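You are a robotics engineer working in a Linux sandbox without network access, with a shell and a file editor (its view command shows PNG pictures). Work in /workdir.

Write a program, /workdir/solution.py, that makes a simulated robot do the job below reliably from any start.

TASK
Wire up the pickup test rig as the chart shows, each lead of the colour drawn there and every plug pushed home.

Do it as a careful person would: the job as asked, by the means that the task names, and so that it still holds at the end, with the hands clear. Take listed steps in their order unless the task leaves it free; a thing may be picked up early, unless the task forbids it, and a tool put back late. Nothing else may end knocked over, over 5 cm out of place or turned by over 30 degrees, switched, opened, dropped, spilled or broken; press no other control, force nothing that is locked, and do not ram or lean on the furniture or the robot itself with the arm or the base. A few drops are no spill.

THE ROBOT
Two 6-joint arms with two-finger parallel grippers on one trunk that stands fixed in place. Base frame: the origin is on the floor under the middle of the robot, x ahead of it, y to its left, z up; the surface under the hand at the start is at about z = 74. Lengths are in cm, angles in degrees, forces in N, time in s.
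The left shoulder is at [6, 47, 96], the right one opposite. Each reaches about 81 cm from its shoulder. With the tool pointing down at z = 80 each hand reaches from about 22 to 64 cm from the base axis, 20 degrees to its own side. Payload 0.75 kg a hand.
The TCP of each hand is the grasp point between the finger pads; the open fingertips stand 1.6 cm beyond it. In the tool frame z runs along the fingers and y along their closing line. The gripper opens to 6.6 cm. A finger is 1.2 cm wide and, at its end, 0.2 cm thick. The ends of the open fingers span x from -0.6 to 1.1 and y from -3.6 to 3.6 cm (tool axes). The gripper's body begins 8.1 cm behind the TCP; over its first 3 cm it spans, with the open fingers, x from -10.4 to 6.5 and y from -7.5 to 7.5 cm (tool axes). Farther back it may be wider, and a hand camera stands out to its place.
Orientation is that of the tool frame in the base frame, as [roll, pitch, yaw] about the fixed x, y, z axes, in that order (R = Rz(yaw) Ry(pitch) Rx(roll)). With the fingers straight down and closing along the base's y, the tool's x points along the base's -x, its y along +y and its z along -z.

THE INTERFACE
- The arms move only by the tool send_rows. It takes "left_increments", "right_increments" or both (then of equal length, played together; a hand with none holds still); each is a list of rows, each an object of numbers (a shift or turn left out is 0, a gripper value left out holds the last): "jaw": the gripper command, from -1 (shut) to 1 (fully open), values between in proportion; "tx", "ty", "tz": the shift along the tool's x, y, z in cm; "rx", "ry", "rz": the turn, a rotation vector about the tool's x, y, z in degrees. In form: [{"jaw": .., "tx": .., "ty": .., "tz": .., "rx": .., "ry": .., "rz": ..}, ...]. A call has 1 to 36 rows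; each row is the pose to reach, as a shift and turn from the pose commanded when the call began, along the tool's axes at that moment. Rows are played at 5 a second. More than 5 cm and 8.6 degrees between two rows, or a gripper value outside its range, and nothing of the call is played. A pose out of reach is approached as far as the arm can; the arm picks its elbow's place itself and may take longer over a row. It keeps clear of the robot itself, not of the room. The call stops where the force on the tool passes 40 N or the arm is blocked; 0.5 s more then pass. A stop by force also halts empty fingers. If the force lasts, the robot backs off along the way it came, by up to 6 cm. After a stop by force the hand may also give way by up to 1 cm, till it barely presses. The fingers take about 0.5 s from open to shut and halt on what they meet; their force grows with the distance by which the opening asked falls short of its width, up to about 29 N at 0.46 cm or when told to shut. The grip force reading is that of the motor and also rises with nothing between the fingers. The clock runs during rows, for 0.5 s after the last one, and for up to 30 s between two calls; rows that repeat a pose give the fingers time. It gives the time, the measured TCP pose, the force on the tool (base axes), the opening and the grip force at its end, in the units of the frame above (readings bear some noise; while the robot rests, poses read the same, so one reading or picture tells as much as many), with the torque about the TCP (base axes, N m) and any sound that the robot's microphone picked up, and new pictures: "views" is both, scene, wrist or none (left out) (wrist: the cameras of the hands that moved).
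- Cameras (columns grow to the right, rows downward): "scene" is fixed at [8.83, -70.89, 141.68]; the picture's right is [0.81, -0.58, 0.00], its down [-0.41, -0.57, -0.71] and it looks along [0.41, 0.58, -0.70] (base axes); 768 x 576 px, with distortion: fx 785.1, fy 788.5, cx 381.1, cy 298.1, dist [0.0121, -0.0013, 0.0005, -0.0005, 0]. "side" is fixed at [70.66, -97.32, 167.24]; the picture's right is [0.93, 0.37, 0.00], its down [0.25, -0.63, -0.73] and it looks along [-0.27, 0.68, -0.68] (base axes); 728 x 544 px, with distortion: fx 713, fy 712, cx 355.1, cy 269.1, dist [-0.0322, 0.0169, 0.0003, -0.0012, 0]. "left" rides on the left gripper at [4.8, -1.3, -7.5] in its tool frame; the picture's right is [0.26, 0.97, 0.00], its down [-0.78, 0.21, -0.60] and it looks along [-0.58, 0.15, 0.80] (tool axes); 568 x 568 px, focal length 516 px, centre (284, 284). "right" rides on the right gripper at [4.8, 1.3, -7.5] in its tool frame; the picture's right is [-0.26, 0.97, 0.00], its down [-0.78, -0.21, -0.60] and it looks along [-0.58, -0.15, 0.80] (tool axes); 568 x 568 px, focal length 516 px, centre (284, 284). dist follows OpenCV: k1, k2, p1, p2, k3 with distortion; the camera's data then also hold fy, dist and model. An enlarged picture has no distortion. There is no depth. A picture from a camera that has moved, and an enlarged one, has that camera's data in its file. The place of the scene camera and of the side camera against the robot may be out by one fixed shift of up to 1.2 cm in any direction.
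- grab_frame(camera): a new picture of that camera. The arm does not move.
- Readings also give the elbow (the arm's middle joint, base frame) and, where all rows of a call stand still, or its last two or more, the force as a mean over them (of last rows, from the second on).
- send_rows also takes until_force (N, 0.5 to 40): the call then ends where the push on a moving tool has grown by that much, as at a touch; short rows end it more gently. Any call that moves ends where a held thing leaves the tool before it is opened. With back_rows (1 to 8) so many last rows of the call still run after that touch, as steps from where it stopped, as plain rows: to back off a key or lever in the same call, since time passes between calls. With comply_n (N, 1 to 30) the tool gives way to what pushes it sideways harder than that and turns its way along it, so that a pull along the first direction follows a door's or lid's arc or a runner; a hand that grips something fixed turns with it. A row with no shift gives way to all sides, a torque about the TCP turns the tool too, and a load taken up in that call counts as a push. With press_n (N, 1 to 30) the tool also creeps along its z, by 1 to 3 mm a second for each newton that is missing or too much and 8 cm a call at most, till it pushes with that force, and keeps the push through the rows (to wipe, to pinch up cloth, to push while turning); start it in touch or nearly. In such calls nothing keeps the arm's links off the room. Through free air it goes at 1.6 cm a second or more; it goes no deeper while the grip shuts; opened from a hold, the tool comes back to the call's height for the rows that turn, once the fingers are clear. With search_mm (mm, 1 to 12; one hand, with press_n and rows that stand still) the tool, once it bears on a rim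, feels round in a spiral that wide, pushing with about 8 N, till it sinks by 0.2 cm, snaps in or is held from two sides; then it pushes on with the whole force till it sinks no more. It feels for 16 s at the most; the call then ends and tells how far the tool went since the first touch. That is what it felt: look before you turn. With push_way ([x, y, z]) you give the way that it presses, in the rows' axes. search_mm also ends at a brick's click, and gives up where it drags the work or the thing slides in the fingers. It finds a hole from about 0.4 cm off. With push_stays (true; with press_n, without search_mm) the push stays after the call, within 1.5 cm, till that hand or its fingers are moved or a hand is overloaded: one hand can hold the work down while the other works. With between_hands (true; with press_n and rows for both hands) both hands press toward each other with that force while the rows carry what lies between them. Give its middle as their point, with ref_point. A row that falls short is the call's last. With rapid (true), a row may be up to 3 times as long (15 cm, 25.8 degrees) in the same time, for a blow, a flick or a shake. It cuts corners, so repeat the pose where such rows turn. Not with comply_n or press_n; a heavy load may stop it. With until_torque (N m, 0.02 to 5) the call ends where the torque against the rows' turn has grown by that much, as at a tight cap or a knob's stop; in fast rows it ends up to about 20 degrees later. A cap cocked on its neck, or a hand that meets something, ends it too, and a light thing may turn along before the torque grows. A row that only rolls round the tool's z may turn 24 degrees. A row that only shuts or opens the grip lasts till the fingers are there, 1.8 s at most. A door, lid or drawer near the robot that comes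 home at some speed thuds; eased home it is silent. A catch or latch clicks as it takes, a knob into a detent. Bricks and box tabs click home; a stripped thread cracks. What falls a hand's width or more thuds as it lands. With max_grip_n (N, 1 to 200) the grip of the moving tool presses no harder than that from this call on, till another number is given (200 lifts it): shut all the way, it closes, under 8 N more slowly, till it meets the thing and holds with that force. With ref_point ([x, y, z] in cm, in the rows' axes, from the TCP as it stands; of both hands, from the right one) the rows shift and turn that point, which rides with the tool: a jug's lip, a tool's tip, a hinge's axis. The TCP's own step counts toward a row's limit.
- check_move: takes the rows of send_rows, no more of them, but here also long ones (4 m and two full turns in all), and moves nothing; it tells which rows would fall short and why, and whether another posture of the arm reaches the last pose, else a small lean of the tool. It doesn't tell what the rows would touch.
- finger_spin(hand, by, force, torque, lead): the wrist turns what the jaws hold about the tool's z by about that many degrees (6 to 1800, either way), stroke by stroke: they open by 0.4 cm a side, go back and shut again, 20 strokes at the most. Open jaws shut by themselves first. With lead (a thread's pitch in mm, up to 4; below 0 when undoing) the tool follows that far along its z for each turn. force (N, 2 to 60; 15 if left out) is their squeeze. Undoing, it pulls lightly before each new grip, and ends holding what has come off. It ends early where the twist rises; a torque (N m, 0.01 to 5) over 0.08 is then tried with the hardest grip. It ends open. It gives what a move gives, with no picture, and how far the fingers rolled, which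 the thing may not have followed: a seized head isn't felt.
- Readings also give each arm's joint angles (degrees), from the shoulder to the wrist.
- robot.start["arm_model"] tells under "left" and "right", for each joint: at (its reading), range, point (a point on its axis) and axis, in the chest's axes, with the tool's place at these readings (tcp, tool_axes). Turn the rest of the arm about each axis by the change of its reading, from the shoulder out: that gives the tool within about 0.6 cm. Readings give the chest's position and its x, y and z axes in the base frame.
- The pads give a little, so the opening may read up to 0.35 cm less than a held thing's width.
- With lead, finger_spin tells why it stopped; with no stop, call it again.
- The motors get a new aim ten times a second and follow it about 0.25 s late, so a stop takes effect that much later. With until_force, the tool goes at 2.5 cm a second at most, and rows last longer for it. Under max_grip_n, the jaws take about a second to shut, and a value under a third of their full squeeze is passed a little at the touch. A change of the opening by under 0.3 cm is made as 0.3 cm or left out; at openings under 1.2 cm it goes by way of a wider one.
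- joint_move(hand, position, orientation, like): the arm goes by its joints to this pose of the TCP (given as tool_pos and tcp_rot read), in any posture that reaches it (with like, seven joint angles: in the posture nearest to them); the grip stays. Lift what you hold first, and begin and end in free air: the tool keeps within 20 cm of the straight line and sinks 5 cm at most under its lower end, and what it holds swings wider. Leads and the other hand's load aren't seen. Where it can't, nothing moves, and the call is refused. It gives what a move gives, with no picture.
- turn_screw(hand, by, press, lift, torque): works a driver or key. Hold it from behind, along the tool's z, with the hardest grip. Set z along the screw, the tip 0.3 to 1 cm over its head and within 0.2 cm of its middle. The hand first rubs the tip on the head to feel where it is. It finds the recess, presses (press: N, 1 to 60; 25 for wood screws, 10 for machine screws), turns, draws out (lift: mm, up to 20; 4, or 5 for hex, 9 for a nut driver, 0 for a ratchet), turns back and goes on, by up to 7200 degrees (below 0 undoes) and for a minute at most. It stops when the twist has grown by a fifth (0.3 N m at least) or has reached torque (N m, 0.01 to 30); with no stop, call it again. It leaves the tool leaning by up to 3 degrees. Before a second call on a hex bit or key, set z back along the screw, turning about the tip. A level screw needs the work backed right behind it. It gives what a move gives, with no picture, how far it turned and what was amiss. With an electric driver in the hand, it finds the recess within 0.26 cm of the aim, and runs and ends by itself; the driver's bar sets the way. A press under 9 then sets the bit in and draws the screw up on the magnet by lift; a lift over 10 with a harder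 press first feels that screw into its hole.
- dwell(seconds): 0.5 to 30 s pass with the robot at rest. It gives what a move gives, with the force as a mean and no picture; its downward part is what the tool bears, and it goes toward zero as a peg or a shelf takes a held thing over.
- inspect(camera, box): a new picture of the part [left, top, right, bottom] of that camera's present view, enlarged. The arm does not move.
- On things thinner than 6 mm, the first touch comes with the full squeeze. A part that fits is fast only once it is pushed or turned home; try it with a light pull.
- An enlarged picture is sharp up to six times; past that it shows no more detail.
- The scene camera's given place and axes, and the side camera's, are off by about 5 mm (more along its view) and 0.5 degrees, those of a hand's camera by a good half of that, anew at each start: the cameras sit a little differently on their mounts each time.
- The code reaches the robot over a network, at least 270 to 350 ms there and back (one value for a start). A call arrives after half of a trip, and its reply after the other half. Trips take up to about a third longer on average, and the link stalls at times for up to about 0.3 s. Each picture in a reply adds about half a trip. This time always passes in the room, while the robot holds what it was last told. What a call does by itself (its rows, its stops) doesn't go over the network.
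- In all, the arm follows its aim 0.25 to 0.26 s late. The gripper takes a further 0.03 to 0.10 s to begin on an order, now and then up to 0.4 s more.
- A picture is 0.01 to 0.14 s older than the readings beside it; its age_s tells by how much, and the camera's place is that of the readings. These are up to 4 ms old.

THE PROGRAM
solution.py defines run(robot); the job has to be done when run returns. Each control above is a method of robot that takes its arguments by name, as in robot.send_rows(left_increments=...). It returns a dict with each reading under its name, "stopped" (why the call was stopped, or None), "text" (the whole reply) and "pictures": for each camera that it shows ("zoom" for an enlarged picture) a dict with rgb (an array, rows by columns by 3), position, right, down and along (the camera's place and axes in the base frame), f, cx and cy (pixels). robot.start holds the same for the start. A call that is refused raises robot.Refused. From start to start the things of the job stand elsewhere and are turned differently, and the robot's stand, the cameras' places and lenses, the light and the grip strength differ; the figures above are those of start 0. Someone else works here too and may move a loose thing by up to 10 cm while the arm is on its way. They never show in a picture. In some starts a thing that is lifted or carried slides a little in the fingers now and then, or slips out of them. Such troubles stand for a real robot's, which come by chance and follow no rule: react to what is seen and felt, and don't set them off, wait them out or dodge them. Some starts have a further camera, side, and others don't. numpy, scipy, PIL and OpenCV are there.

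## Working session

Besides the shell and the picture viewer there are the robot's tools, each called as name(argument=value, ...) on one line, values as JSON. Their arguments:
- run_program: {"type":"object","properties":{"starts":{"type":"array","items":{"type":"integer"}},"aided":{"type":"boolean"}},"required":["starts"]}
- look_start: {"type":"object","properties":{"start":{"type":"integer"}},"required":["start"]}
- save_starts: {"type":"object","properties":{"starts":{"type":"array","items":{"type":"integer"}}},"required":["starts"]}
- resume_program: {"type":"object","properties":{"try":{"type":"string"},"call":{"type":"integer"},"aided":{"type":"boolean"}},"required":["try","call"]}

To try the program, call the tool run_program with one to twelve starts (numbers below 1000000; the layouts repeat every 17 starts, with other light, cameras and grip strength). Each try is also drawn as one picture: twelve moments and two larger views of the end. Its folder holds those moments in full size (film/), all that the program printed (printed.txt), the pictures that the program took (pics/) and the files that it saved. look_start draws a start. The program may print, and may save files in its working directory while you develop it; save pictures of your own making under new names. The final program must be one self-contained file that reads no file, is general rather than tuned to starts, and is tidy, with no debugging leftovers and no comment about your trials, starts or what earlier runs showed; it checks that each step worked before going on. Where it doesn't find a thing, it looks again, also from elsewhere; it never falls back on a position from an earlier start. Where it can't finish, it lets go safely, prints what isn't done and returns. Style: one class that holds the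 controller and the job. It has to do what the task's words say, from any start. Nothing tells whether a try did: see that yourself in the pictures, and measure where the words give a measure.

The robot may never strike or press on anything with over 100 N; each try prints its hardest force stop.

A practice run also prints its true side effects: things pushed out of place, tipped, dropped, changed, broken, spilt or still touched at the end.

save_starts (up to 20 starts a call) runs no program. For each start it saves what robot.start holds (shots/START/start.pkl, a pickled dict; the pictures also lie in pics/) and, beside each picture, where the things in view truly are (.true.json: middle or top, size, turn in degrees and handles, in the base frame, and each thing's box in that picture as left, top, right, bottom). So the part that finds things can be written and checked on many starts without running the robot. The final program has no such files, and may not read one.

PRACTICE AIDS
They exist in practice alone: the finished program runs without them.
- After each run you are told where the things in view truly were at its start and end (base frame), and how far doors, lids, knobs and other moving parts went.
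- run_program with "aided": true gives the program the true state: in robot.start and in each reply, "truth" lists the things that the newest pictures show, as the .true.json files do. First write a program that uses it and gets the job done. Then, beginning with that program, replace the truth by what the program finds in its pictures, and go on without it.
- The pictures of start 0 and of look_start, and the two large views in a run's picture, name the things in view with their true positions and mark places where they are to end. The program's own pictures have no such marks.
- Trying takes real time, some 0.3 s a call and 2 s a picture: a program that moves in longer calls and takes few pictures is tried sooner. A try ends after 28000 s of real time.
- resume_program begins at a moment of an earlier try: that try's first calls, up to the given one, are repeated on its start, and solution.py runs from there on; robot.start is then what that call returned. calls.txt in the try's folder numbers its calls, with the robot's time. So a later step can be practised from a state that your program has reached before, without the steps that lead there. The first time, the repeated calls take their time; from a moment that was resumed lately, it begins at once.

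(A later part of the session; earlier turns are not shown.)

```bash
cd /workdir/src && sed -n 1,420p c_class.py
```

```text
# ---------------------------------------------------------------- the controller and the job

class Wiring:
    """Drives both arms and does the job. A step that did not work raises RuntimeError."""

    def __init__(self, robot):
        self.robot, self.reading = robot, {}
        # An arm's grasp is 'plug', 'cord' or None; its plug is the pose of the nearest plug in the tool frame.
        self.arms = {hand: SimpleNamespace(bias=np.zeros(6), way=np.zeros(6), errors=np.zeros(18), tips=np.zeros(3),
                                           sightings=[], wood=None, grasp=None, plug=None) for hand in SIDE}
        self.read(robot.start)
        for hand, arm in self.arms.items():
            arm.command = arm.q + sag(hand, arm.q)
            arm.mounts = [inverse(forward(hand, arm.q)) @ make_view(robot.start['pictures'][hand]).T]
        self.rig = self.lead = None
        self.holes = {}  # sockets with a plug in them, and where their holes were felt
        self.home = set()  # those whose plug has snapped in
        self.snapped = False

    # ------------------------------------------------------------ readings

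    def call(self, control, **arguments):
        reply = getattr(self.robot, control)(**arguments)
        for sound in re.findall(r'\b(?:snap|pop)\b', reply['text']):
            self.snapped = sound == 'snap'
        if 'time' in reply:
            self.read(reply)
        return reply

    def read(self, reply):
        """Keeps the readings. The joint angles are made finer by the tool's pose."""
        self.reading = reply
        weights = np.repeat([100, 30], 3)
        for hand, arm in self.arms.items():
            q = np.delete(reply[hand + '_joint angles'], 2)
            R = Rotation.from_euler('xyz', reply[hand + '_tcp_rot'], degrees=True).as_matrix()
            miss = twist(forward(hand, q), pose(R, reply[hand + '_tool_pos']))
            arm.q = q + np.linalg.lstsq(np.r_[jacobian(hand, q) * weights[:, None], 30 * np.eye(6)],
                                        np.r_[miss * weights, np.zeros(6)], rcond=None)[0]
            arm.width, arm.squeeze = reply[hand + '_gripper_width'], reply[hand + '_grip_force']

    def tool(self, hand, q=None):
        """The true pose of the tool, now or in another posture."""
        arm = self.arms[hand]
        return stand(arm.errors) @ forward(hand, (arm.q if q is None else q) + arm.errors[:6]) @ pose(p=arm.tips)

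    def at(self, hand, point=GRASP):
        return moved(self.tool(hand), point)

    def look(self, hand, reply=None):
        """What a hand's camera sees, with the true poses of the camera and the tool."""
        arm = self.arms[hand]
        view = make_view((reply or self.call('grab_frame', camera=hand))['pictures'][hand])
        view.q, view.mount = arm.q, inverse(forward(hand, arm.q)) @ view.T
        view.width, view.wood = arm.width, arm.wood
        arm.mounts.append(view.mount)
        view.T = true_camera(hand, view, arm.errors)
        view.tool = view.T @ inverse(np.median(arm.mounts, 0) @ offset(arm.errors[6:12])) @ pose(p=arm.tips)
        self.keep(view, hand)  #dev
        return view

    def check(self, hand):
        """Makes sure that the hand has the plug or the cord that it took."""
        arm, grasp = self.arms[hand], self.arms[hand].grasp
        if grasp == 'plug' and .8 < arm.width < 1.5 and arm.squeeze > 8:
            return
        if grasp == 'cord' and arm.width < .8 and cord_in_fingers(self.look(hand), self.lead.colour) > .55:
            return
        arm.grasp = None
        raise RuntimeError(f'the {hand} hand does not have the {grasp}')

    # ------------------------------------------------------------ planning

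    def socket(self, name):
        return np.r_[self.rig + SOCKETS[name], TOP]

    def sockets(self):
        return np.array([self.socket(name) for name in SOCKETS])

    def clearance(self, points):
        """How far points stay from the rig, its plugs and the chart. The table may be touched."""
        (x, y), z = (points[:, :2] - self.rig).T, points[:, 2]
        boxes = BOXES + [(*SOCKETS[name], .7, .7, TOP + 4) for name in self.holes]
        gaps = [np.max([abs(x - bx) - dx, abs(y - by) - dy, z - top], 0) for bx, by, dx, dy, top in boxes]
        chart = np.max([(16 + (z - TABLE) / 2 - x) * .9, abs(y) - 21, z - 102], 0)
        return np.min(gaps + [chart, z - TABLE + 1])

    def solve(self, hand, R, p, point=GRASP, near=None, reach=59.8):
        """The posture that brings a point of the tool to p, or None."""
        arm = self.arms[hand]
        qs, stretch = postures(hand, inverse(stand(arm.errors)) @ pose(R, p - R @ (point + arm.tips)))
        qs = [q for q in qs - arm.errors[:6]
              if 15 < stretch < reach and (q > LOWEST).all() and (q < HIGHEST).all() and platform_gap(hand, q) > .5]
        near = arm.q if near is None else near
        return min(qs, key=lambda q: abs(q - near) @ [0, 0, 0, 1, 1, .5], default=None)

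    def place(self, hand, q, p, point):
        """Posture q with its three big joints turned so that a point of the tool is at p."""
        q = q.copy()
        for _ in range(8):
            miss = p - moved(self.tool(hand, q), point)
            if length(miss) < .002:
                break
            J = jacobian(hand, q, point)[:3, :3]
            q[:3] += np.linalg.solve(J.T @ J + 1e-4 * np.eye(3), J.T @ miss).clip(-12, 12)
            q[2] = max(q[2], 24)
        return q

    def within_reach(self, hand, R, p, point=GRASP):
        """p, drawn toward the shoulder till the hand reaches it."""
        while self.solve(hand, R, p, point, reach=59) is None and length((p - SHOULDER[hand]) * LEVEL) > 50:
            p = p - unit((p - SHOULDER[hand]) * LEVEL) / 2
        return p

    def route(self, hand, goal, point=GRASP, via=(), turned_at=1):
        """Postures up to the goal: a point of the tool goes straight from via to via while the wrist turns evenly."""
        start = q = self.arms[hand].q
        corners = np.array([self.at(hand, point), *via, moved(self.tool(hand, goal), point)])
        marks = np.r_[0, np.cumsum(length(np.diff(corners, axis=0)) + 1e-6)]
        count = int(max(marks[-1] / 1.5, abs(goal - start)[3:].max() / 4 / turned_at, 1))
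        path = []
        for part in np.arange(1, count) / count:
            wrist = (start + (goal - start) * min(part / turned_at, 1))[3:]
            q = self.place(hand, np.r_[q[:3], wrist], between(corners, part * marks[-1], marks), point)
            path.append(q)
        return path + [goal]

    def path(self, hand, R, p, point=GRASP, via=(), near=None, turned_at=1):
        goal = self.solve(hand, R, p, point, near)
        if goal is None:
            raise RuntimeError(f'the {hand} hand does not reach that far')
        return self.route(hand, goal, point, via, turned_at)

    # ------------------------------------------------------------ moving

    def play(self, commands, width=None, hold=1, **options):
        """Sends each hand's joint commands as rows."""
        commands = {hand: [*path] + [path[-1]] * hold for hand, path in commands.items()}
        jaw = {} if width is None else {'jaw': 2 * width / OPEN - 1}
        for start in range(0, len(next(iter(commands.values()))), 36):
            parts = {hand: path[start:start + 36] for hand, path in commands.items()}
            reply = self.call('send_rows', **options, **{
                hand + '_increments': [{**row(hand, self.arms[hand].command, q), **jaw} for q in part]
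                for hand, part in parts.items()})
            cut = reply['stopped'] or 'out of reach' in reply['text']
            for hand, part in parts.items():
                self.arms[hand].command = self.arms[hand].q if cut else part[-1]
            if reply['stopped']:
                raise RuntimeError(reply['stopped'])
            if cut:
                break
        return reply

    def steer(self, hand, commands):
        """Plays commands one to a row, with more rows where a step is too long."""
        rows = []
        for a, b in zip([self.arms[hand].command, *commands], commands):
            rows += list(np.linspace(a, b, int(rows_needed(hand, [a, b], 3.5)[0]) + 2)[1:])
        self.play({hand: rows})

    def travel(self, paths, width=None, pace=3.5, hold=1, **options):
        """Takes the hands along their postures. Commands lead by the sag and the friction; the rest is learned."""
        commands, moving = {}, {}
        for hand, path in paths.items():
            arm = self.arms[hand]
            last, led = arm.q, []
            for q in path:
                moves = abs(q - last) > [.02, .03, .03, .25, .15, .25]
                arm.way, last = np.where(moves, np.sign(q - last), arm.way), np.where(moves, q, last)
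                led.append(q + sag(hand, q) + arm.way * FRICTION + arm.bias)
            moving[hand] = last != arm.q
            commands[hand] = np.where(moving[hand], [arm.command, *led], arm.command)
        reply = self.play(paced(commands, pace), width, hold, **options)
        for hand, path in paths.items():
            arm = self.arms[hand]
            if abs(arm.q - path[-1]).max() < 6 and 'out of reach' not in reply['text']:
                rest = arm.command - arm.q - sag(hand, arm.q) - arm.way * FRICTION
                arm.bias = np.where(moving[hand], rest.clip(-1, 1), arm.bias)
        return reply

    def goto(self, hand, R, p, point=GRASP, via=(), near=None, turned_at=1, **options):
        return self.travel({hand: self.path(hand, R, p, point, via, near, turned_at)}, **options)

    def swing_to(self, hand, goal, **options):
        """Goes by the joints, high above the table."""
        q = self.arms[hand].q
        return self.travel({hand: np.linspace(q, goal, int(abs(goal - q).max() / 4) + 2)[1:]}, **options)

    def shift(self, hand, step, **options):
        goal = self.place(hand, self.arms[hand].q, self.at(hand) + step, GRASP)
        self.travel({hand: self.route(hand, goal)}, **options)

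    def settle(self, hand, p, point, tolerance, tries=2):
        for _ in range(tries):
            if length(p - self.at(hand, point)) > tolerance:
                self.travel({hand: [self.place(hand, self.arms[hand].q, p, point)]})

    def grip(self, hand, width):
        self.play({hand: [self.arms[hand].command]}, width, 2)
        return self.arms[hand].width

    def bear(self, hand, q, point=GRASP, force=0 * UP):
        """Takes posture q and pushes there with this force."""
        arm = self.arms[hand]
        arm.way = np.sign(q - arm.q) * (abs(q - arm.q) > .1)
        command = q + sag(hand, q) + arm.bias + arm.way * FRICTION + strain(hand, q, point, force)
        self.steer(hand, np.linspace(arm.command, command, 4)[1:])

    def ease(self, hand):
        self.bear(hand, self.arms[hand].q)

    def park(self, hand):
        self.swing_to(hand, self.solve(hand, lean(0, 0), np.array([36, 62 * SIDE[hand], 104]), near=NEUTRAL), pace=4.5)

    def let_go(self, hand):
        """Opens, and draws the fingers back the way they point."""
        self.arms[hand].grasp = None
        self.grip(hand, 3)
        back = -self.tool(hand)[:3, 2]
        self.shift(hand, back * 6)
        self.shift(hand, back * LEVEL * 8 + UP * np.clip(106 - self.at(hand)[2], 0, 20))

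    def withdraw(self, hand):
        if abs(self.at(hand)[1]) < 55 or self.at(hand)[2] < 100:
            self.let_go(hand)
            self.park(hand)

    def make_way(self, hand, p):
        """Takes the other hand away if it is near the place where this one is to work."""
        if (self.at(OTHER[hand]) - p)[1] * SIDE[hand] > -27:
            self.withdraw(OTHER[hand])

    # ------------------------------------------------------------ getting to know the rig and the arms

    def rig_in(self, view):
        """The rig's middle as this view has it, or None."""
        rough = rough_rig(view)
        spots, sockets = empty_sockets(view, rough), np.array([(*rough + p, TOP) for p in SOCKETS.values()])
        known, seen = match_sockets(view, sockets, spots, 3)
        say('rig', rough, len(known))  #dev
        return rough + (hit(view, spots[seen, :2], TOP) - sockets[known]).mean(0)[:2] if len(known) > 4 else None

    def find_rig(self):
        """Finds the rig roughly: in the fixed cameras, or else in those of the hands."""
        cameras = [name for name in ('scene', 'side') if name in self.robot.start['pictures']]
        places = [self.rig_in(make_view(self.call('grab_frame', camera=name)['pictures'][name])) for name in cameras]
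        for hand, x in product(SIDE, (42, 35)):
            if all(place is None for place in places):
                view = self.view_of(hand, np.array([x, 4 * SIDE[hand], TOP]), 42, 0, STEEP)
                places.append(view and self.rig_in(view))
                self.park(hand)
        places = [place for place in places if place is not None]
        if not places:
            raise RuntimeError('the rig is not to be seen')
        self.rig = np.mean(places, 0)

    def view_of(self, hand, aim, distance, swivel, tilts):
        """Looks at the aim, with the first of these tilts that the arm reaches."""
        mount = self.arms[hand].mounts[0]
        for tilt in tilts:
            R = lean(azimuth_of(aim - SHOULDER[hand]) + swivel * SIDE[hand], tilt)
            q = self.solve(hand, R, aim, moved(mount, UP * distance), NEUTRAL, 58.5)
            if q is not None:
                return self.look(hand, self.swing_to(hand, q, width=OPEN, hold=2, views='wrist'))
        return None

    def fit_errors(self, hand):
        """Fits the errors of the joints, of the camera's mount and of the arm's stand to the sockets seen so far."""
        arm, sockets = self.arms[hand], self.sockets()

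        def misses(errors):
            pixels = np.concatenate([project(view, sockets[known], true_camera(hand, view, errors)) - spots
                                     for view, known, spots in arm.sightings]).ravel()
            return np.r_[np.sign(pixels) * np.sqrt(8 * np.log1p(pixels ** 2 / 2)), errors / LIKELY_ERRORS]

        arm.errors = least_squares(misses, arm.errors, method='lm').x

    def calibrate(self, hand):
        """Looks at the empty sockets from many sides, and at the hand's own fingertips."""
        arm, middle, views = self.arms[hand], np.r_[self.rig, TOP], []
        nearer = unit((SHOULDER[hand] - middle) * LEVEL)
        for swivel, tilt in ((0, 0), (-50, -12), (-100, -28), (0, 18), (50, -12), (100, -28), (25, 8), (-25, 8)):
            view = next(filter(None, (self.view_of(hand, middle + nearer * back, 27, swivel, [tilt])
                                      for back in range(2, 15, 3))), None)
            if view:
                views.append(view)
                spots = empty_sockets(view, self.rig)
                known, seen = match_sockets(view, self.sockets(), spots, 14 if not arm.sightings else 9 if len(arm.sightings) < 3 else 4)
                say('  learn', hand, view.n, len(known))  #dev
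                if len(known) > 3:
                    arm.sightings.append((view, known, spots[seen, :2]))
                    self.fit_errors(hand)
            if len(arm.sightings) == 6:
                break
        if len(arm.sightings) < 4:
            raise RuntimeError(f'the {hand} camera does not find the sockets')
        beside = np.r_[self.rig + (0, 27 * SIDE[hand]), TABLE]
        views = [self.view_of(hand, beside + (dx, 0, 0), 34, 0, STEEP) for dx in (-6, 6)] + views
        arm.wood, arm.tips = wood_colour(views[:2]), fingertip_shift(views)
        say('tips', hand, arm.tips, 'errors', arm.errors)  #dev

    def prepare(self):
        for hand, arm in self.arms.items():
            self.park(hand)
            T = forward(hand, arm.command)
            self.call('joint_move', hand=hand, position=T[:3, 3].tolist(), like=np.insert(arm.command, 2, 0).tolist(),
                      orientation=Rotation.from_matrix(T[:3, :3]).as_euler('xyz', degrees=True).tolist())
        self.find_rig()
        for hand in SIDE:
            self.calibrate(hand)
            self.park(hand)
        shift = np.mean([arm.errors[15:17] for arm in self.arms.values()], 0)
        self.rig -= shift
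        for arm in self.arms.values():
            arm.errors[15:17] -= shift
        say('rig', self.rig, shift)  #dev

    # ------------------------------------------------------------ picking a lead up

    def search_table(self, hand, out):
        """The plugs of the lead's colour that lie on the table on this hand's side."""
        aims = [np.r_[self.rig + (dx, out * SIDE[hand]), TABLE] for dx in (-13, 0, 13)]
        self.make_way(hand, aims[1])
        views = list(filter(None, (self.view_of(hand, aim, 34, 0, STEEP) for aim in aims)))
        points = grid(np.r_[self.rig + (2, 33 * SIDE[hand]), TABLE + .6], (29, 15, 0), .3)
        say('  table views', [v.n for v in views])  #dev
        return find_plugs(views, self.lead.colour, points[points[:, 0] > 19.5], FLAT_AXES, .5, FLAT) if views else []

    def views_of_rig(self):
        """Both hands in turn look down on the rig."""
        views = []
        for hand in SIDE:
            self.withdraw(OTHER[hand])
            aims = [np.r_[self.rig + (dx, dy * SIDE[hand]), TOP] for dx, dy in ((-9, 10), (9, 10), (7, -3), (-7, -3))]
            views += filter(None, (self.view_of(hand, aim, 34, 0, STEEP) for aim in aims))
        self.withdraw(hand)
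        say('  rig views', [v.n for v in views])  #dev
        return views

    def search_rig(self):
        """The loose plugs of the lead's colour on the rig or beside it, however they lie."""
        points = grid(np.r_[self.rig, TABLE + 5], (24, 22, 4.4), .4)
        for hole in self.holes.values():
            points = points[length((points - hole) * [1, 1, .3]) > 1.2]
        return find_plugs(self.views_of_rig(), self.lead.colour, points, ALL_AXES, .42)

    def best_hold(self, hand, p, axis, point, tilts, skews):
        """The best way for a hand to come down on a thing along this axis: its cost and the tool's orientation.
        The hand may come askew, since the shutting fingers turn the thing."""
        ways = []
        for skew, roll, tilt in product(skews, range(0, 360, 5), tilts):
            along = turn(UP * skew) @ axis
            closing = turn(along * roll) @ unit(np.cross(along, UP) + 1e-6)
            if abs(closing[2]) < .35:
                cost = abs(skew) / 10 + abs(closing[2]) * 16 + abs(tilt - tilts[0]) / 10
                ways.append((cost, grasp_frame(along, closing, tilt)))
        for cost, R in sorted(ways, key=lambda way: way[0]):
            T = pose(R, p - R @ point)
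            if (self.clearance(moved(T, HAND)) > .8 and self.clearance(moved(T, finger_points(2.2)) + UP * .65) > 0
                    and all(self.solve(hand, R, p + UP * z, point, reach=59.3) is not None for z in (0, 6))):
                return cost, R
        return np.inf, None

    def hold_for(self, hand, plug, grasp):
        """How to take a lying plug, or the cord just behind it: the cost, the orientation, and which point of the
        tool goes to which place."""
        if grasp == 'plug':
            place, point, tilts, skews = plug.middle - plug.axis * .1, TABLE_GRASP, [TILT], range(-35, 36, 5)
        else:
            place = plug.middle - plug.axis * 4.3
            place[2] = max(place[2] - .3, TABLE + .25)
            depth = np.clip(min(self.clearance(place[None]), place[2] - TABLE), .25, 1)
            point, tilts, skews = np.array([.3, 0, 1.55 - depth]), (80, 65, 95, 110), (-20, 0, 20)
        cost, R = self.best_hold(hand, place, plug.axis, point, tilts, skews)
        return SimpleNamespace(cost=cost, R=R, place=place, point=point)

    def opening_for(self, view, plug, closing):
        """How wide to open, and how far to go aside, so that the fingers take this plug but no neighbour."""
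        faces, points = {-1: 1.7, 1: 1.7}, grid(plug.middle, (4, 4, 0), .25)
        for other in [other for colour in PIN for other in find_plugs([view], colour, points, FLAT_AXES, .45, FLAT)]:
            gap = (other.middle - plug.middle) @ closing
            if abs(gap) > .8 and abs((other.middle - plug.middle) @ plug.axis) < 2.5:
                faces[np.sign(gap)] = min(faces[np.sign(gap)], max(.6, abs(gap) / 2 - .1))
        return faces[1] + faces[-1], closing * (faces[1] - faces[-1]) / 2

    def shut(self, hand, grasp, plug):
        """Takes a plug or its cord, and keeps where the plug is in the tool frame."""
        arm, tool = self.arms[hand], self.tool(hand)
        middle, axis = moved(inverse(tool), plug.middle), plug.axis @ tool[:3, :3]
        self.grip(hand, 0)
        if grasp == 'plug':
            axis, self.lead.askew = turn(ACROSS * TILT) @ UP, False
        arm.grasp, arm.plug = grasp, SimpleNamespace(middle=middle * [1, 0, 1], axis=unit(axis * [1, 0, 1]))

    def pick(self, hand, plug, grasp):
        """Looks at a lying plug from close by, comes down till the fingertips bear lightly, and lifts it."""
        width, aside = 3.4, 0
        for lift in (6, 2.5):
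            hold = self.hold_for(hand, plug, grasp)
            if hold.R is None:
                raise RuntimeError('the plug lies out of reach')
            way = dict(via=[plug.middle + UP * 16], near=NEUTRAL, turned_at=.7) if lift == 6 else {}
            view = self.look(hand, self.goto(hand, hold.R, plug.middle + aside + UP * lift, TABLE_GRASP, **way,
                                             width=width, hold=2, views='wrist'))
            axes = [turn(UP * angle) @ plug.axis for angle in range(-45, 46, 15)]
            found = find_plugs([view], self.lead.colour, grid(plug.middle, (1.7, 1.7, 0), .2), axes, .4, FLAT)
            say('  pick view', view.n, [(p.middle - plug.middle, round(p.score, 2)) for p in found])  #dev
            if not found:
                raise RuntimeError('the plug is no longer there')
            plug = max(found, key=lambda other: other.score - .2 * length(other.middle - plug.middle))
            if lift == 6:
                width, aside = self.opening_for(view, plug, unit(hold.R[:, 1] * LEVEL))
        aim = self.hold_for(hand, plug, grasp).place + aside
        if grasp == 'cord':
            self.goto(hand, hold.R, aim + UP * 2.5, hold.point)
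        self.settle(hand, aim + UP, hold.point, .1)
        self.settle(hand, aim, hold.point, .15, 1)
        self.bear(hand, self.place(hand, self.arms[hand].q, aim - UP * .3, hold.point), hold.point, -3 * UP)
        self.shut(hand, grasp, plug)
```

```bash
cd /workdir/src && sed -n 420,870p c_class.py
```

```text
        self.shut(hand, grasp, plug)
        self.ease(hand)
        say('  closed', self.arms[hand].width, 'opening', width, 'at', self.at(hand, hold.point) - aim)  #dev
        self.shift(hand, UP * (TOP + 9 - aim[2]), pace=2.5)
        self.check(hand)

    def options(self, plugs):
        """The ways to pick the lead up, with their costs. Best is a plug in the hand that is to put it in."""
        lead = self.lead
        for plug in plugs:
            crowd = sum(2 * max(0, 2.6 - length(plug.middle - other.middle)) for other in plugs if other is not plug)
            for hand, grasp, cost in ((lead.worker, 'plug', 0), (lead.helper, 'cord', 8), (lead.worker, 'cord', 10)):
                cost += 4 * sum(length(plug.middle - p) < 1.2 for p, how in lead.tried if how == grasp)
                yield cost + crowd + self.hold_for(hand, plug, grasp).cost - 15 * plug.score, hand, plug, grasp

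    def fetch(self):
        """Looks for the lead, first where it is likeliest to be, and picks it up."""
        lead = self.lead
        searches = [partial(self.search_table, hand, out) for hand in (lead.side, OTHER[lead.side]) for out in (27, 38)]
        searches.insert(0 if lead.carried else 2, self.search_rig)
        for search in searches:
            plugs = search()
            say('  found', [(p.middle, p.axis, round(p.score, 2)) for p in plugs])  #dev
            cost, hand, plug, grasp = min(self.options(plugs), key=lambda option: option[0], default=[np.inf] * 4)
            if cost < np.inf:
                say('  option', round(cost, 1), plug.middle, grasp, hand)  #dev
                lead.tried.append((plug.middle, grasp))
                self.make_way(hand, plug.middle)
                return self.pick(hand, plug, grasp)
        raise RuntimeError('no loose plug is within reach')

    # ------------------------------------------------------------ from hand to hand

    def hanging_plug(self, hand, guess, spread):
        """Looks from two sides for the plug that hangs within about spread of the guess."""
        azimuths = [-42 * SIDE[hand], -78 * SIDE[hand]]
        for again in range(3):
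            views = []
            for azimuth in azimuths[::(-1) ** again]:
                R = lean(azimuth, TILT)
                p = self.within_reach(hand, R, guess - heading(azimuth) * (4 + 1.35 * spread + again))
                views.append(self.look(hand, self.goto(hand, R, p, width=OPEN, hold=3 + 6 * again, views='wrist')))
            points = grid(guess, np.add([spread + 1, spread + 1, spread], again), .3)
            axes = [-UP] + [axis for axis in ALL_AXES if 20 < slant_of(axis) < 60 + 20 * again]
            plugs = find_plugs(views, self.lead.colour, points[points[:, 2] > TOP + 3], axes, .45)
            say('  hanging', [v.n for v in views], [(p.middle - guess, p.axis, round(p.score, 2)) for p in plugs])  #dev
            if plugs:
                return plugs[0]
        raise RuntimeError('no plug hangs there')

    def hoist(self, hand, top):
        """Lifts the lead till it hangs free, and takes the plug next to the fingers to this place."""
        plug = self.arms[hand].plug
        p = self.at(hand, plug.middle)
        via = [(*p[:2], max(p[2], 100)), (min(p[0], self.rig[0] + 6), p[1], max(p[2], top[2] - 4))]
        self.lead.carried = True
        self.goto(hand, upright(plug.axis, FACING[hand]), top, plug.middle, via)
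        self.check(hand)

    def hand_cord(self):
        """The worker lifts the lead by one end, and the helper pinches the cord above the other plug. A plug that
        hangs aslant has a kink in its cord, and is pinched short of that."""
        worker, helper = self.lead.worker, self.lead.helper
        height = 121 if self.arms[worker].grasp == 'plug' else 114
        self.hoist(worker, np.array([self.rig[0] - 7, 5 * SIDE[worker], height]))
        plug = self.hanging_plug(helper, np.array([self.rig[0] - 3, 3.5 * SIDE[worker], 100]), 6)
        if slant_of(plug.axis) > 15:
            plug = self.hanging_plug(helper, plug.middle, 3)
        ahead = heading(FACING[helper])
        p = plug.middle - plug.axis * (5.5 - 1.5 * ramp(slant_of(plug.axis), 15, 30))
        R = lean(FACING[helper], np.clip(160 - np.degrees(np.arccos(plug.axis @ ahead)), 50, 95))
        R = R @ turn(UP * np.clip(azimuth_of(plug.axis @ R), -50, 50))
        self.goto(helper, R, p - ahead * 4, PINCH)
        self.goto(helper, R, p, PINCH, pace=2)
        self.settle(helper, p, PINCH, .3)
        self.shut(helper, 'cord', plug)
        self.goto(helper, upright(self.arms[helper].plug.axis, FACING[helper]), p - ahead * 7 + UP * 8, PINCH,
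                  [p - ahead * 6], hold=2)
        self.check(helper)

    def take_from_helper(self):
        """The worker takes the plug that hangs below the helper's fingers, and the helper lets go."""
        worker, helper, arm = self.lead.worker, self.lead.helper, self.arms[self.lead.helper]
        done = [self.holes[name] for name in self.lead.sockets if name in self.holes]
        for _ in range(2):
            R = upright(arm.plug.axis, FACING[helper])
            p = done[0] + (-7, 0, 13) if done else np.array([self.rig[0] - 7, 0, 112])
            p = self.within_reach(helper, R, p, arm.plug.middle)
            if done:
                self.goto(helper, R, p, arm.plug.middle)
                self.check(helper)
            else:
                self.make_way(helper, p)
                self.hoist(helper, p)
            plug = self.hanging_plug(worker, p, 3)
            if slant_of(plug.axis) < 18:
                break
            tool = self.tool(helper)
            arm.plug = SimpleNamespace(middle=moved(inverse(tool), plug.middle), axis=plug.axis @ tool[:3, :3])
        R, aim = grasp_frame(plug.axis, heading(FACING[worker] + 90)), plug.middle - plug.axis * .1
        self.goto(worker, R, aim - heading(FACING[worker]) * 3.5, width=3.6)
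        self.goto(worker, R, aim, pace=1.5)
        self.settle(worker, aim, GRASP, .15)
        self.shut(worker, 'plug', plug)
        self.check(worker)
        self.let_go(helper)

    def let_down(self):
        """The worker lets go of its end of the lead, about where that will hang from the helper."""
        paths = {}
        for hand, z, rise in ((self.lead.helper, 113, 6), (self.lead.worker, 99, 1)):
            plug = self.arms[hand].plug
            p = np.array([self.rig[0] - 7, 6 * SIDE[hand], z])
            via = [self.at(hand, plug.middle) + (0, 5 * SIDE[hand], rise)]
            paths[hand] = self.path(hand, upright(plug.axis, FACING[hand]), p, plug.middle, via)
        self.travel(paths, pace=2.5)
        self.let_go(self.lead.worker)

    # ------------------------------------------------------------ plugging in

    def approaches(self, hand, name):
        """The azimuths to come from, and how good each is: clear of plugs and the robot, with the wrist bent."""
        socket, scores = self.socket(name), {}
        others = np.reshape([self.socket(other) - socket for other in self.holes if other != name], (-1, 3))
        for azimuth in azimuth_of(socket - SHOULDER[hand]) + np.arange(-60, 61, 5):
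            R = lean(azimuth, TILT)
            qs = [self.solve(hand, R, socket + UP * z, near=NEUTRAL, reach=59.6) for z in (BODY, 8)]
            if all(q is not None for q in qs):
                back, aside = -others @ heading(azimuth), abs(others @ heading(azimuth + 90))
                room = (aside - np.minimum(2.2 + back / 4, 4.4))[abs(back - 7) < 9].min(initial=2)
                free = min(self.clearance(moved(self.tool(hand, qs[0]), HAND)), 1) + min(platform_gap(hand, qs[0]), 2.5)
                bend = min(30, *(abs(q[4]) for q in qs))
                scores[azimuth] = 10 * room + 6 * free + bend / 3 - abs(azimuth + 55 * SIDE[hand]) / 20
        return scores

    def approach(self, hand, name):
        scores = self.approaches(hand, name)
        if not scores:
            raise RuntimeError(f'the {hand} hand does not reach {name}')
        say('  approach', name, max(scores, key=scores.get), max(scores.values()))  #dev
        return max(scores, key=scores.get)

    def find_tip(self, hand, socket, azimuth):
        """Lowers the plug toward the socket and sees how it sits in the fingers. Gives its tip in the tool frame."""
        arm, colour = self.arms[hand], self.lead.colour
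        for _ in range(2):
            before, R = arm.plug, upright(arm.plug.axis, azimuth)
            tip = before.middle + before.axis * (BODY + PIN[colour])
            views = [self.look(hand, self.goto(hand, R, socket + UP * z, tip, pace=2.5, hold=2, views='wrist'))
                     for z in (4.8, 3.1, 1.6)]
            self.check(hand)
            plug = held_plug(views[::-1], colour, before)
            say('  in hand', views[-1].n, plug.middle, 'was', before.middle, 'tilt', tilt_of(plug.axis), tilt_of(before.axis), plug.score)  #dev
            if abs(tilt_of(plug.axis) - TILT) > 13:
                self.lead.askew = True
                raise RuntimeError('the plug has turned in the fingers')
            arm.plug = SimpleNamespace(middle=plug.middle, axis=unit(plug.axis * [1, 0, 1]))
            if abs(tilt_of(plug.axis) - tilt_of(before.axis)) < 7:
                break
        return plug.middle + plug.axis * (BODY + PIN[colour])

    def stroke(self, hand, p, tip, wrist, touch=True):
        """Goes up and comes down on p with the wrist still. The three big joints slide all the way, so that their
        friction is known and the tip lands where it should. Gives where it got to."""
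        arm = self.arms[hand]
        q = self.place(hand, np.r_[arm.q[:3], wrist.q], p, tip)
        above = self.place(hand, q, p + UP * 1.2, tip)
        run_up = above - DOWNWARD * [.9, 2.4, 2.2, 0, 0, 0]
        path = [above + (above - q) * .7, run_up, run_up, *np.linspace(run_up, above, 4)[1:],
                *np.linspace(above, q, 4)[1:]]
        if touch:
            path += list(np.linspace(q, self.place(hand, q, p - UP * .35, tip) + strain(hand, q, tip, -4 * UP), 5)[1:])
        path = path + np.r_[(sag(hand, q) + arm.bias + DOWNWARD * FRICTION)[:3], wrist.command - wrist.q]
        self.steer(hand, [(arm.command + path[0] + (above - q) * .7) / 2, *path])
        arm.way[:3] = DOWNWARD[:3]
        if not touch:
            arm.bias[:3] += (q - arm.q)[:3].clip(-1, 1)
        return self.at(hand, tip)

    def find_hole(self, hand, socket, tip, azimuth):
        """Sets the tip down beside the hole, sees the way from there, and feels for the hole. Gives it, or None."""
        arm, aside = self.arms[hand], heading(azimuth + 90) * .9 * SIDE[hand]
        lookout = socket + UP * 1.1 - heading(azimuth) * 1.2 + aside
        self.goto(hand, upright(arm.plug.axis, azimuth), lookout + UP * .7, tip, pace=2)
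        wrist = SimpleNamespace(q=arm.q[3:], command=arm.command[3:])
        for _ in range(2):
            p = self.stroke(hand, lookout, tip, wrist, False)
            if length(p - lookout) < .4:
                break
        view = self.look(hand)
        uv, contrast = hole_pixel(view, socket, .7)
        eye, sight = view.T[:3, 3], ray(view, uv)
        hole = eye + sight * ((socket - eye) @ sight) if contrast > .35 else socket
        along = unit(sight * LEVEL)
        across = np.cross(UP, along)
        self.loc = loc = lambda e: np.array([e @ along, e @ across, e[2]])  #dev
        say('  dry', view.n, loc(p - lookout), 'hole', loc(hole - socket), contrast, 'q', arm.q, 'bias', arm.bias)  #dev
        for _ in range(3):
            aim = hole + across * .9 * SIDE[hand]
            p = self.stroke(hand, aim, tip, wrist)
            if p[2] > aim[2] - .3:
                break
            hole = np.r_[hole[:2], p[2]]
        view = self.look(hand)
        seen_tip = moved(view.tool, tip)
        say('  ref', view.n, 'stroke err', loc(p - aim), 'hole', loc(p + hit(view, hole_pixel(view, hole, .45)[0], seen_tip[2]) - seen_tip - socket))  #dev
        hole, drift = p + hit(view, hole_pixel(view, hole, .45)[0], seen_tip[2]) - seen_tip, (aim - p) * LEVEL * .7
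        if abs(hole[2] - socket[2]) > .8:
            return None
        cells = grid((0, 0, 0), (.8, .5, 0), .04)
        odds = (1 + (cells[:, 0] / .2) ** 2 + (cells[:, 1] / .1) ** 2) ** -2.5
        cells = hole + cells @ [along, across, UP]
        near = np.exp(-.5 * (length(cells[:, None] - cells) / .12) ** 2)
        for k in range(6):
            aim = cells[(near @ odds).argmax()]
            p = self.stroke(hand, aim + drift, tip, wrist)
            say('  try', loc(aim - hole)[:2], 'got', loc(p - hole))  #dev
            if .07 < hole[2] - p[2] < .22:
                self.press(hand, p, tip, self.tool(hand)[:3, :3], -5 * UP)
            self.check(hand)
            if hole[2] - self.at(hand, tip)[2] >= .22:
                return np.r_[self.at(hand, tip)[:2], hole[2]]
            odds *= 1 - .85 * np.exp(-(length((cells - p) * LEVEL) / .11) ** 4)
            drift = drift + (aim - p) * LEVEL * max(.3, 1 / (k + 2))
        return None

    def press(self, hand, hole, point, R, force):
        """Pushes with this force over the hole, with a slow to and fro that gets the joints past their friction."""
        q = self.solve(hand, R, np.r_[hole[:2], self.at(hand, point)[2]], point, reach=59.98)
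        if q is not None:
            rest = q + sag(hand, q) + self.arms[hand].bias + strain(hand, q, point, force)
            swing = (DOWNWARD * FRICTION + strain(hand, q, point, 4 * R[:, 2])) * -np.sign(force[2])
            self.steer(hand, [rest + swing * k for k in (-.5, -1, -1, -.3, .3, .6, .8, 1)])
            say('   press', -force[2], 'tilt', tilt_of(-UP @ R), self.loc(self.at(hand, point) - hole), 'F', self.loc(np.array(self.reading[hand + '_contact_force'])), self.arms[hand].width)  #dev

    def push(self, hand, hole, point, R, pushes, enough=np.inf):
        """Goes through the pushes till the plug snaps in or the point is deep enough. Tells whether it did."""
        for force, rock, aside in pushes:
            self.press(hand, hole, point, R @ turn(ACROSS * rock), R[:, 1] * aside - UP * force)
            if self.snapped:
                self.press(hand, hole, point, R, -12 * UP)
                return True
            if hole[2] - self.at(hand, point)[2] > enough:
                return True
        return False

    def draw_out(self, hand, point, R, height):
        """Pulls, harder and harder, till a point of the tool has risen to this height."""
        start = self.at(hand, point)
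        for force in PULLS:
            self.press(hand, start, point, R, UP * force)
            if self.at(hand, point)[2] > height:
                self.ease(hand)
                self.shift(hand, UP * 3)
                return self.check(hand)
        self.ease(hand)
        raise RuntimeError('the plug is stuck')

    def push_by_sleeve(self, hand, hole, R):
        """Takes the plug by its sleeve, so that the fingertips bear on the end of its body, and pushes."""
        height, self.arms[hand].grasp = 2 * BODY + .95, None
        for _ in range(3):
            self.grip(hand, 2)
            self.goto(hand, R, hole + UP * (height + .5), CORNER, pace=1.5)
            self.settle(hand, hole + UP * height, CORNER, .1)
            width = self.grip(hand, 0)
            say('  sleeve', height, width, self.look(hand).n)  #dev
            if .4 < width < .8:
                with suppress(RuntimeError):
                    self.push(hand, hole, CORNER, R, SLEEVE_PUSHES)
                return self.ease(hand)
            height += .45 if width > .8 else -.55

    def enter(self, hand, name, azimuth):
        """Gets the pin well into the socket's hole. Gives the plug's tip and the tool's orientation."""
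        for _ in range(3):
            tip = self.find_tip(hand, self.socket(name), azimuth)
            hole = self.find_hole(hand, self.socket(name), tip, azimuth)
            if hole is None:
                say('  NO ENTRY')  #dev
                self.shift(hand, UP * 3)
                continue
            R, self.holes[name] = self.tool(hand)[:3, :3], hole
            if self.push(hand, hole, tip, R, FIRST_PUSHES, PIN[self.lead.colour] - .8):
                return tip, R
            say('  SHALLOW')  #dev
            self.draw_out(hand, tip, R, hole[2] + .2)
            del self.holes[name]
        self.lead.askew = True
        raise RuntimeError(f'the plug does not go into {name}')

    def plug_in(self, name):
        """The worker puts its plug into this socket, while the helper keeps the rest of the lead out of the way."""
        hand, helper, socket = self.lead.worker, self.lead.helper, self.socket(name)
        azimuth, helped = self.approach(hand, name), self.arms[helper].grasp
        R = upright(self.arms[hand].plug.axis, azimuth)
        paths = {hand: self.path(hand, R, socket + UP * 7, via=[socket + UP * (24 if helped else 12)])}
        if helped:
            R = upright(self.arms[helper].plug.axis, FACING[helper])
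            p = self.within_reach(helper, R, socket + heading(-105 * SIDE[hand]) * 9 + UP * 19, PINCH)
            paths[helper] = self.path(helper, R, p, PINCH, [p + UP * 10])
        self.travel(paths)
        if helped:
            self.check(helper)
        self.snapped = False
        tip, R = self.enter(hand, name, azimuth)
        if not self.snapped:
            with suppress(RuntimeError):
                self.push(hand, self.holes[name], tip, R, BODY_PUSHES)
        self.ease(hand)
        R, back = lean(azimuth, TILT), -heading(azimuth)
        for _ in range(2):
            if not self.snapped:
                self.push_by_sleeve(hand, self.holes[name], R)
        if not self.snapped:
            raise RuntimeError(f'the plug does not snap into {name}')
        self.home.add(name)
        self.arms[hand].grasp = None
        self.grip(hand, 2.2)
        self.shift(hand, UP * 4 + back * 4, pace=2)
        self.goto(hand, R, socket + UP * 13 + back * 10)
        if not helped:
            self.shift(hand, UP * 15 + back * 2)

    def unplug(self, name):
        """The worker draws the plug out of this socket again, and keeps it."""
        hand, hole = self.lead.worker, self.holes[name]
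        azimuth, middle = self.approach(hand, name), hole + UP * (BODY if name in self.home else BODY + .5)
        R, back, aim = lean(azimuth, TILT), -heading(azimuth), middle + UP * .15
        self.withdraw(hand)
        self.goto(hand, R, aim + (UP + back) * 4, via=[aim + UP * 26 + back * 10, aim + UP * 12 + back * 10],
                  near=NEUTRAL, turned_at=.6, width=3)
        self.goto(hand, R, aim, pace=1.5)
        self.settle(hand, aim, GRASP, .1)
        self.home.discard(name)
        self.shut(hand, 'plug', SimpleNamespace(middle=middle, axis=-UP))
        self.lead.carried = True
        if self.arms[hand].width > .8:
            self.draw_out(hand, GRASP, R, aim[2] + PIN[self.lead.colour])
        del self.holes[name]
        self.check(hand)

    # ------------------------------------------------------------ the job

    def next_step(self):
        """Does what has to come next, by what the sockets and the hands hold. A lead whose second plug has got away
        is taken out again by its first one."""
        lead = self.lead
        grasp, helped = self.arms[lead.worker].grasp, self.arms[lead.helper].grasp
        taken = [name for name in lead.sockets if name in self.holes]
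        proud = [name for name in taken if name not in self.home]
        say(' step', lead.colour, taken, proud, grasp, helped, 'call', self.calls, 't', self.reading['time']); self.dump()  #dev
        if proud or (taken and not grasp and not helped):
            self.unplug((proud or taken)[0])
        elif not grasp and helped:
            self.take_from_helper()
        elif not grasp:
            self.fetch()
        elif not taken and not helped:
            self.hand_cord()
        elif grasp == 'plug' and not lead.askew:
            self.plug_in(next(name for name in lead.sockets if name not in taken))
        elif helped:
            self.let_down()
        else:
            self.withdraw(lead.worker)

    def regroup(self):
        """After a step went wrong: finds out what the hands still hold, and gets the empty ones out of the way."""
        for hand, arm in self.arms.items():
            with suppress(RuntimeError, self.robot.Refused):
                self.check(hand)
            if not arm.grasp:
                with suppress(RuntimeError, self.robot.Refused):
                    self.withdraw(hand)

    def put_down(self):
        """Lays down what the hands hold of the lead: beside the rig, unless one end of it is in a socket."""
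        lead = self.lead
        loose = not any(name in self.holes for name in lead.sockets)
        with suppress(RuntimeError, self.robot.Refused):
            if loose and all(arm.grasp for arm in self.arms.values()):
                self.let_down()
        for hand, arm in self.arms.items():
            with suppress(RuntimeError, self.robot.Refused):
                if arm.grasp:
                    p = self.at(hand)
                    low = np.r_[self.rig + (0, 28 * SIDE[hand]), TABLE + 3] if loose else np.r_[p[:2], TOP + 8]
                    R = lean(FACING[hand], 30)
                    self.goto(hand, R, self.within_reach(hand, R, low), via=[(*low[:2], p[2])], turned_at=.5)
            with suppress(RuntimeError, self.robot.Refused):
                self.withdraw(hand)

    def wire(self, colour, first, second, side):
        """Puts in one lead. The worker does the plugging; it is the hand on the lead's side if that reaches."""
        worker = side if self.approaches(side, first) and self.approaches(side, second) else OTHER[side]
        self.lead = SimpleNamespace(colour=colour, sockets=(first, second), side=side, worker=worker,
                                    helper=OTHER[worker], carried=False, askew=False, tried=[])
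        self.resumed()  #dev
        say('==', self.lead, 't', self.reading['time'])  #dev
        troubles = []
        while not self.home >= {first, second}:
            try:
                self.next_step()
            except (RuntimeError, self.robot.Refused) as trouble:
                print(f'{colour} lead: {trouble}')
                say('FAIL', trouble, 'call', self.calls, [arm.width for arm in self.arms.values()]); self.shot()  #dev
                troubles.append(str(trouble)[:40])
                self.regroup()
                if len(troubles) == 12:
                    return self.put_down()
                if troubles.count(troubles[-1]) % 3 == 0:
                    self.put_down()
        self.shot()  #dev

    def check_rig(self):
        """Looks for sockets that have lost their plug."""
        sightings = dict.fromkeys(self.holes, 0)
        for view in self.views_of_rig():
            spots = empty_sockets(view, self.rig)
            places = hit(view, spots[spots[:, 2] > 2.5, :2], TOP)
            for name in sightings:
                sightings[name] += (length(places - self.socket(name)) < .5).any()
        say('check', sum(sightings.values()), [name for name in sightings if sightings[name]])  #dev
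        self.holes = {name: hole for name, hole in self.holes.items() if sightings[name] < 2}
        self.home &= set(self.holes)

    def work(self):
        try:
            self.prepare()
            for _ in range(2):
                for colour, first, second, side in CHART:
                    if not self.home >= {first, second}:
                        self.wire(colour, first, second, side)
                self.check_rig()
                if self.home == set(SOCKETS):
                    break
        except (RuntimeError, self.robot.Refused) as trouble:
            print(f'stopped: {trouble}')
        for hand in SIDE:
            with suppress(RuntimeError, self.robot.Refused):
                self.withdraw(hand)
        for name in SOCKETS:
            if name not in self.home:
                print(f'not done: {name} has no plug pushed home')


def run(robot):
    Wiring(robot).work()
```

```bash
cd /workdir/src && cat d_dev.py build.py x_full.py x_look.py x_unplug.py off.py t5.py; cat ../ins.py ../ins2.py ../sh.py; ls ../runs | tail -30; df -h /workdir; nproc
```

```text
# ---- development only
import pickle, os, re, time, copy
np.set_printoptions(precision=2, suppress=True, linewidth=200)
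def say(*a):
    t=re.sub(r'np\.(?:float|int)\d+\(([^)]*)\)',r'\1',' '.join(map(str,a))); t=re.sub(r'array\((\[[^]]*\])\)',r'\1',t); t=re.sub(r'(\.\d\d)\d+',r'\1',t); t=re.sub(r'(?<=\S) +',' ',t).replace('[ ','[').replace(' ,',',')
    with open('say.txt','a') as f: print(t,file=f)
class Dev(Wiring):
    STATE=('arms','rig','holes','home','lead')
    SHOTS=True
    def __init__(s,robot):
        s.log=[('start',{},s.strip(robot.start))]; s.calls=0; s.nview=0; s.nshot=0; s.fixed={}; s.old=None; s.truth=robot.start.get('truth')
        s.loc=lambda e:e
        for h in SIDE:
            if h not in robot.start.setdefault('pictures',{}): robot.start['pictures'][h]=robot.grab_frame(camera=h)['pictures'][h]; s.calls+=1
        Wiring.__init__(s,robot)
    def strip(s,o):
        o=dict(o); o['pictures']={c:{k:v for k,v in p.items() if k!='rgb'} for c,p in o.get('pictures',{}).items()}; return o
    def call(s,name,**k):
        try: o=Wiring.call(s,name,**k)
        except s.robot.Refused as e: s.calls+=1; raise
        s.calls+=1; s.log.append((name,k,s.strip(o)))
        if o.get('truth'): s.truth=o['truth']
        if 'time' in o:
            odd=[l[:110] for l in o['text'].split('\n') if 'reach' in l or not l.startswith(('left','right','time','chest','stops so','truth'))]
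            if odd and name!='joint_move': say('   TEXT',odd)
        return o
    def keep(s,v,hand):
        s.nview+=1; v.n=s.nview; v.hand=hand; os.makedirs('views',exist_ok=True)
        pickle.dump(dict(v.__dict__,rgb=None,call=s.calls,truth=s.truth),open(f'views/{v.n:03d}.pkl','wb')); cv2.imwrite(f'views/{v.n:03d}.png',v.rgb[:,:,::-1])
    def dump(s):
        d={k:getattr(s,k) for k in s.STATE}; d['arms']={h:SimpleNamespace(**dict(a.__dict__,sightings=[],mounts=a.mounts[:1]+a.mounts[-30:])) for h,a in s.arms.items()}; d['calls']=s.calls
        os.makedirs('states',exist_ok=True); pickle.dump(d,open(f'states/{s.calls:04d}.pkl','wb'))
    def restore(s,f):
        d=pickle.load(open(f,'rb')); s.calls+=d.pop('calls'); s.__dict__.update(d); s.read(s.robot.start); s.old=s.lead; s.prepare=lambda:None
    def resumed(s):
        if s.old is not None and s.old.sockets==s.lead.sockets: s.lead=s.old; s.old=None
    def save(s): pickle.dump(s.log,open('log.pkl','wb'))
    def shot(s,p=None,half=26,cam='side'):
        if not s.SHOTS: return
        p=np.r_[s.rig,86] if p is None else p
        if cam not in s.fixed:
            try: s.fixed[cam]=make_view(s.call('grab_frame',camera=cam)['pictures'][cam])
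            except s.robot.Refused: s.fixed[cam]=None
        if s.fixed[cam] is None: return s.shot(p,half,'scene')
        v=s.fixed[cam]; uv=project(v,p); r=half*v.f[0]/length(p-v.T[:3,3]); H,W=v.rgb.shape[:2]; r=min(r,H/2-1)
        uv=np.clip(uv,r,[W-r,H-r]); im=s.call('inspect',camera=cam,box=[int(x) for x in (*(uv-r),*(uv+r))])['pictures']['zoom']['rgb']
        s.nshot+=1; os.makedirs('shots',exist_ok=True); cv2.imwrite(f'shots/{s.nshot:03d}.png',cv2.resize(im[:,:,::-1],(640,640),interpolation=cv2.INTER_AREA)); say('  shot',s.nshot)
import sys,re
src=''.join(open('/workdir/src/'+f).read() for f in ('a_base.py','b_vision.py','c_class.py'))
if sys.argv[1]=='final': src=re.sub(r'(?m)^.*#dev\n','',src)
else: src+=open('/workdir/src/d_dev.py').read()+open('/workdir/src/'+sys.argv[1]).read()
open(sys.argv[2] if len(sys.argv)>2 else '/workdir/solution.py','w').write(src)
def run(robot):
    s=Dev(robot)
    try: s.work(); say('home',len(s.home),s.reading['time'])
    finally: s.save()
def run(robot):
    s=Dev(robot); s.restore('/workdir/runs/032_start0/states/0494.pkl')
    try:
        p=s.at('right')-UP*10
        s.shot(p,22,'side'); s.shot(p,22,'scene')
        o=s.call('grab_frame',camera='side')
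        for t in o['truth']:
            if 'black' in str(t): say(t)
        say(s.at('right'))
    finally: s.save()
def run(robot):
    s=Dev(robot); s.restore('/workdir/runs/029_start27/states/0095.pkl')
    try:
        hand='left'
        for name in ('selector middle','middle pickup'):
            hole=s.socket(name); az=s.approach(hand,name); R=lean(az,TILT); aim=hole+UP*(BODY-.1)
            s.goto(hand,R,aim+UP*5-heading(az)*5,via=[aim+UP*14-heading(az)*10],width=3)
            s.look(hand)
            s.goto(hand,R,aim,pace=1.5); s.settle(hand,aim,GRASP,.1)
            s.look(hand); say('w',s.grip(hand,0)); s.look(hand)
            hole=s.at(hand); R=s.tool(hand)[:3,:3]
            for f in (4,7,10,13,16,18,20,22):
                s.press(hand,hole,GRASP,R,UP*f)
                if s.at(hand)[2]-hole[2]>1.2: break
            s.look(hand); s.ease(hand); say('w',s.arms[hand].width); s.shot()
            if name=='selector middle':
                s.shift(hand,UP*2-heading(az)*3); s.let_go(hand)
    finally: s.save()
import sys,pickle,glob,subprocess
subprocess.run(['python3','/workdir/src/build.py','x_full.py','/tmp/dev.py']); exec(open('/tmp/dev.py').read())
say=lambda *a:print(*a)
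def loadv(run,n):
    run=glob.glob('/workdir/runs/'+run)[0]; v=SimpleNamespace(**pickle.load(open(f'{run}/views/{n:03d}.pkl','rb'))); v.rgb=cv2.imread(f'{run}/views/{n:03d}.png')[:,:,::-1].copy(); return v
def savei(im,f='/workdir/view/a.png'): cv2.imwrite(f,np.clip(im,0,255).astype(np.uint8)[:,:,::-1])
exec(open('/workdir/src/off.py').read())
import time
st=pickle.load(open('/workdir/runs/032_start0/states/0523.pkl','rb'))
views=[loadv('032_start0',n) for n in range(155,163)]
points = grid(np.r_[st['rig'], TABLE + 5], (24, 22, 4.4), .4)
for hole in st['holes'].values(): points = points[length((points - hole) * [1, 1, .3]) > 1.2]
t=time.time(); P=find_plugs(views,'black',points,ALL_AXES,.42); print(time.time()-t)
for p in P: print(p.middle-np.r_[st['rig'],0],p.axis,p.score)
ims=[]
for v in views:
    im=v.rgb.copy(); L=layers(v,'black',.8,12); im[...,0]=np.maximum(im[...,0],L[...,3]*160)
    for p in P:
        uv=project(v,[p.middle-p.axis*1.3,p.middle+p.axis*1.3]).astype(int); cv2.line(im,tuple(uv[0]),tuple(uv[1]),(0,255,0),2)
    ims.append(cv2.resize(im,(400,400)))
savei(np.vstack([np.hstack(ims[:4]),np.hstack(ims[4:])]))
import sys,glob,re
for d in sorted(glob.glob('runs/'+sys.argv[1]+('_start*' if '_' not in sys.argv[1] else ''))):
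    cur=None
    for l in open(d+'/say.txt'):
        x=[float(v) for v in re.findall(r'-?\d+\.?\d*',l)]
        if l.startswith('  approach'):
            if cur: print(cur)
            cur=f"{d.split('start')[1]:>3} {''.join(w[:3] for w in l.split()[1:3] if w[0].isalpha()):>6} az{x[0]:4.0f}"
        elif cur is None: continue
        elif l.startswith('  in hand'): cur+=f" v{x[0]:.0f} t{x[7]:.0f}"
        elif l.startswith('  dry'): cur+=f" q3={x[10]:.0f} dz{x[3]:.1f} c{x[7]:.1f}"
        elif l.startswith('  ref'): cur+=f" H({x[4]:.1f},{x[6]:.1f})"
        elif l.startswith('  try'): cur+=f" T{-x[4]:.2f}"
        elif l.startswith('   press'): cur+=f" {x[0]:.0f}:{abs(x[4]):.2f}({x[2]:.1f})".replace('0.','.')
        elif 'sleeve' in l: cur+=f' SL{x[1]}'
        elif 'snap' in l: cur+=' *'
        elif 'SHALLOW' in l or 'NO ENTRY' in l or 'FAIL' in l or 'NO SNAP' in l or 'stopped' in l: cur+=' '+l.strip()[:24]
    print(cur)
import sys,glob,re
rows=[]
for pat in sys.argv[1:]:
  for d in sorted(glob.glob('runs/'+pat+'_start*')):
    cur=None
    for l in open(d+'/say.txt'):
        x=[float(v) for v in re.findall(r'-?\d+\.?\d*',l)]
        if l.startswith('  approach'):
            cur=dict(run=d[5:],name=' '.join(w for w in l.split()[1:3] if w[0].isalpha()),az=x[0],w=None,n=0,sl=0,snap=0,mid=None); rows.append(cur)
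        elif cur is None: continue
        elif l.startswith('  in hand'): cur['mid']=x[1:4]; cur['tilt']=x[7]; cur['sc']=x[9]
        elif l.startswith('  dry'): cur['q']=x[8:14]
        elif l.startswith('   press') and x[0]>5.5:
            if cur['w'] is None: cur['w']=x[-1]
            if not cur['snap']: cur['n']+=1
        elif 'sleeve' in l: cur['sl']+=1
        elif 'snap' in l and 'TEXT' in l: cur['snap']=1
rows=[r for r in rows if r['mid'] and r['w']]
for r in sorted(rows,key=lambda r:-r['n'])[:22]:
    m=r['mid']; print(r['run'],f"{r['name']:16} az{r['az']:4.0f} n{r['n']:3} sl{r['sl']} snap{r['snap']} w{r['w']} along{(m[0]-.05)*.766+(m[2]-1)*.643:5.2f} shallow{(m[2]-1)*.766-(m[0]-.05)*.643:5.2f} t{r['tilt']:.0f} sc{r['sc']} q5={r['q'][4]:.0f} q3={r['q'][2]:.0f}")
import numpy as np
W=np.array([r['w'] for r in rows]); N=np.array([r['n'] for r in rows])
for lo,hi in ((0,1.1),(1.1,1.15),(1.15,1.2),(1.2,2)): k=(W>=lo)&(W<hi); print(lo,hi,k.sum(),N[k].mean() if k.any() else 0,(N[k]>6).sum())
print(len(rows))
import sys,glob
from mont import mont
run=sys.argv[1]; run=glob.glob('runs/'+run+'*')[0] if not '/' in run else run
kind=sys.argv[2]; cols=int(sys.argv[3]); sc=float(sys.argv[4])
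fs=sorted(glob.glob(f'{run}/{kind}/*.png'))
if len(sys.argv)>5:
    ns=[]
    for a in sys.argv[5].split(','):
        ns+=list(range(int(a.split('-')[0]),int(a.split('-')[-1])+1))
    fs=[f'{run}/{kind}/{n:03d}.png' for n in ns]
mont(fs,cols,'view/a.png',sc,[f[-7:-4] for f in fs])
025_start0
026_start0
026_start3
026_start7
027_start0
027_start12
027_start15
027_start2
027_start4
027_start7
028_start17
028_start18
028_start19
028_start20
028_start21
028_start22
028_start23
028_start24
028_start25
028_start26
028_start27
028_start28
029_start19
029_start27
031_start27
032_start0
032_start19
032_start22
032_start27
033_start0
Filesystem      Size  Used Avail Use% Mounted on
/dev/vda        252G  6.1G   76G   8% /
2
```

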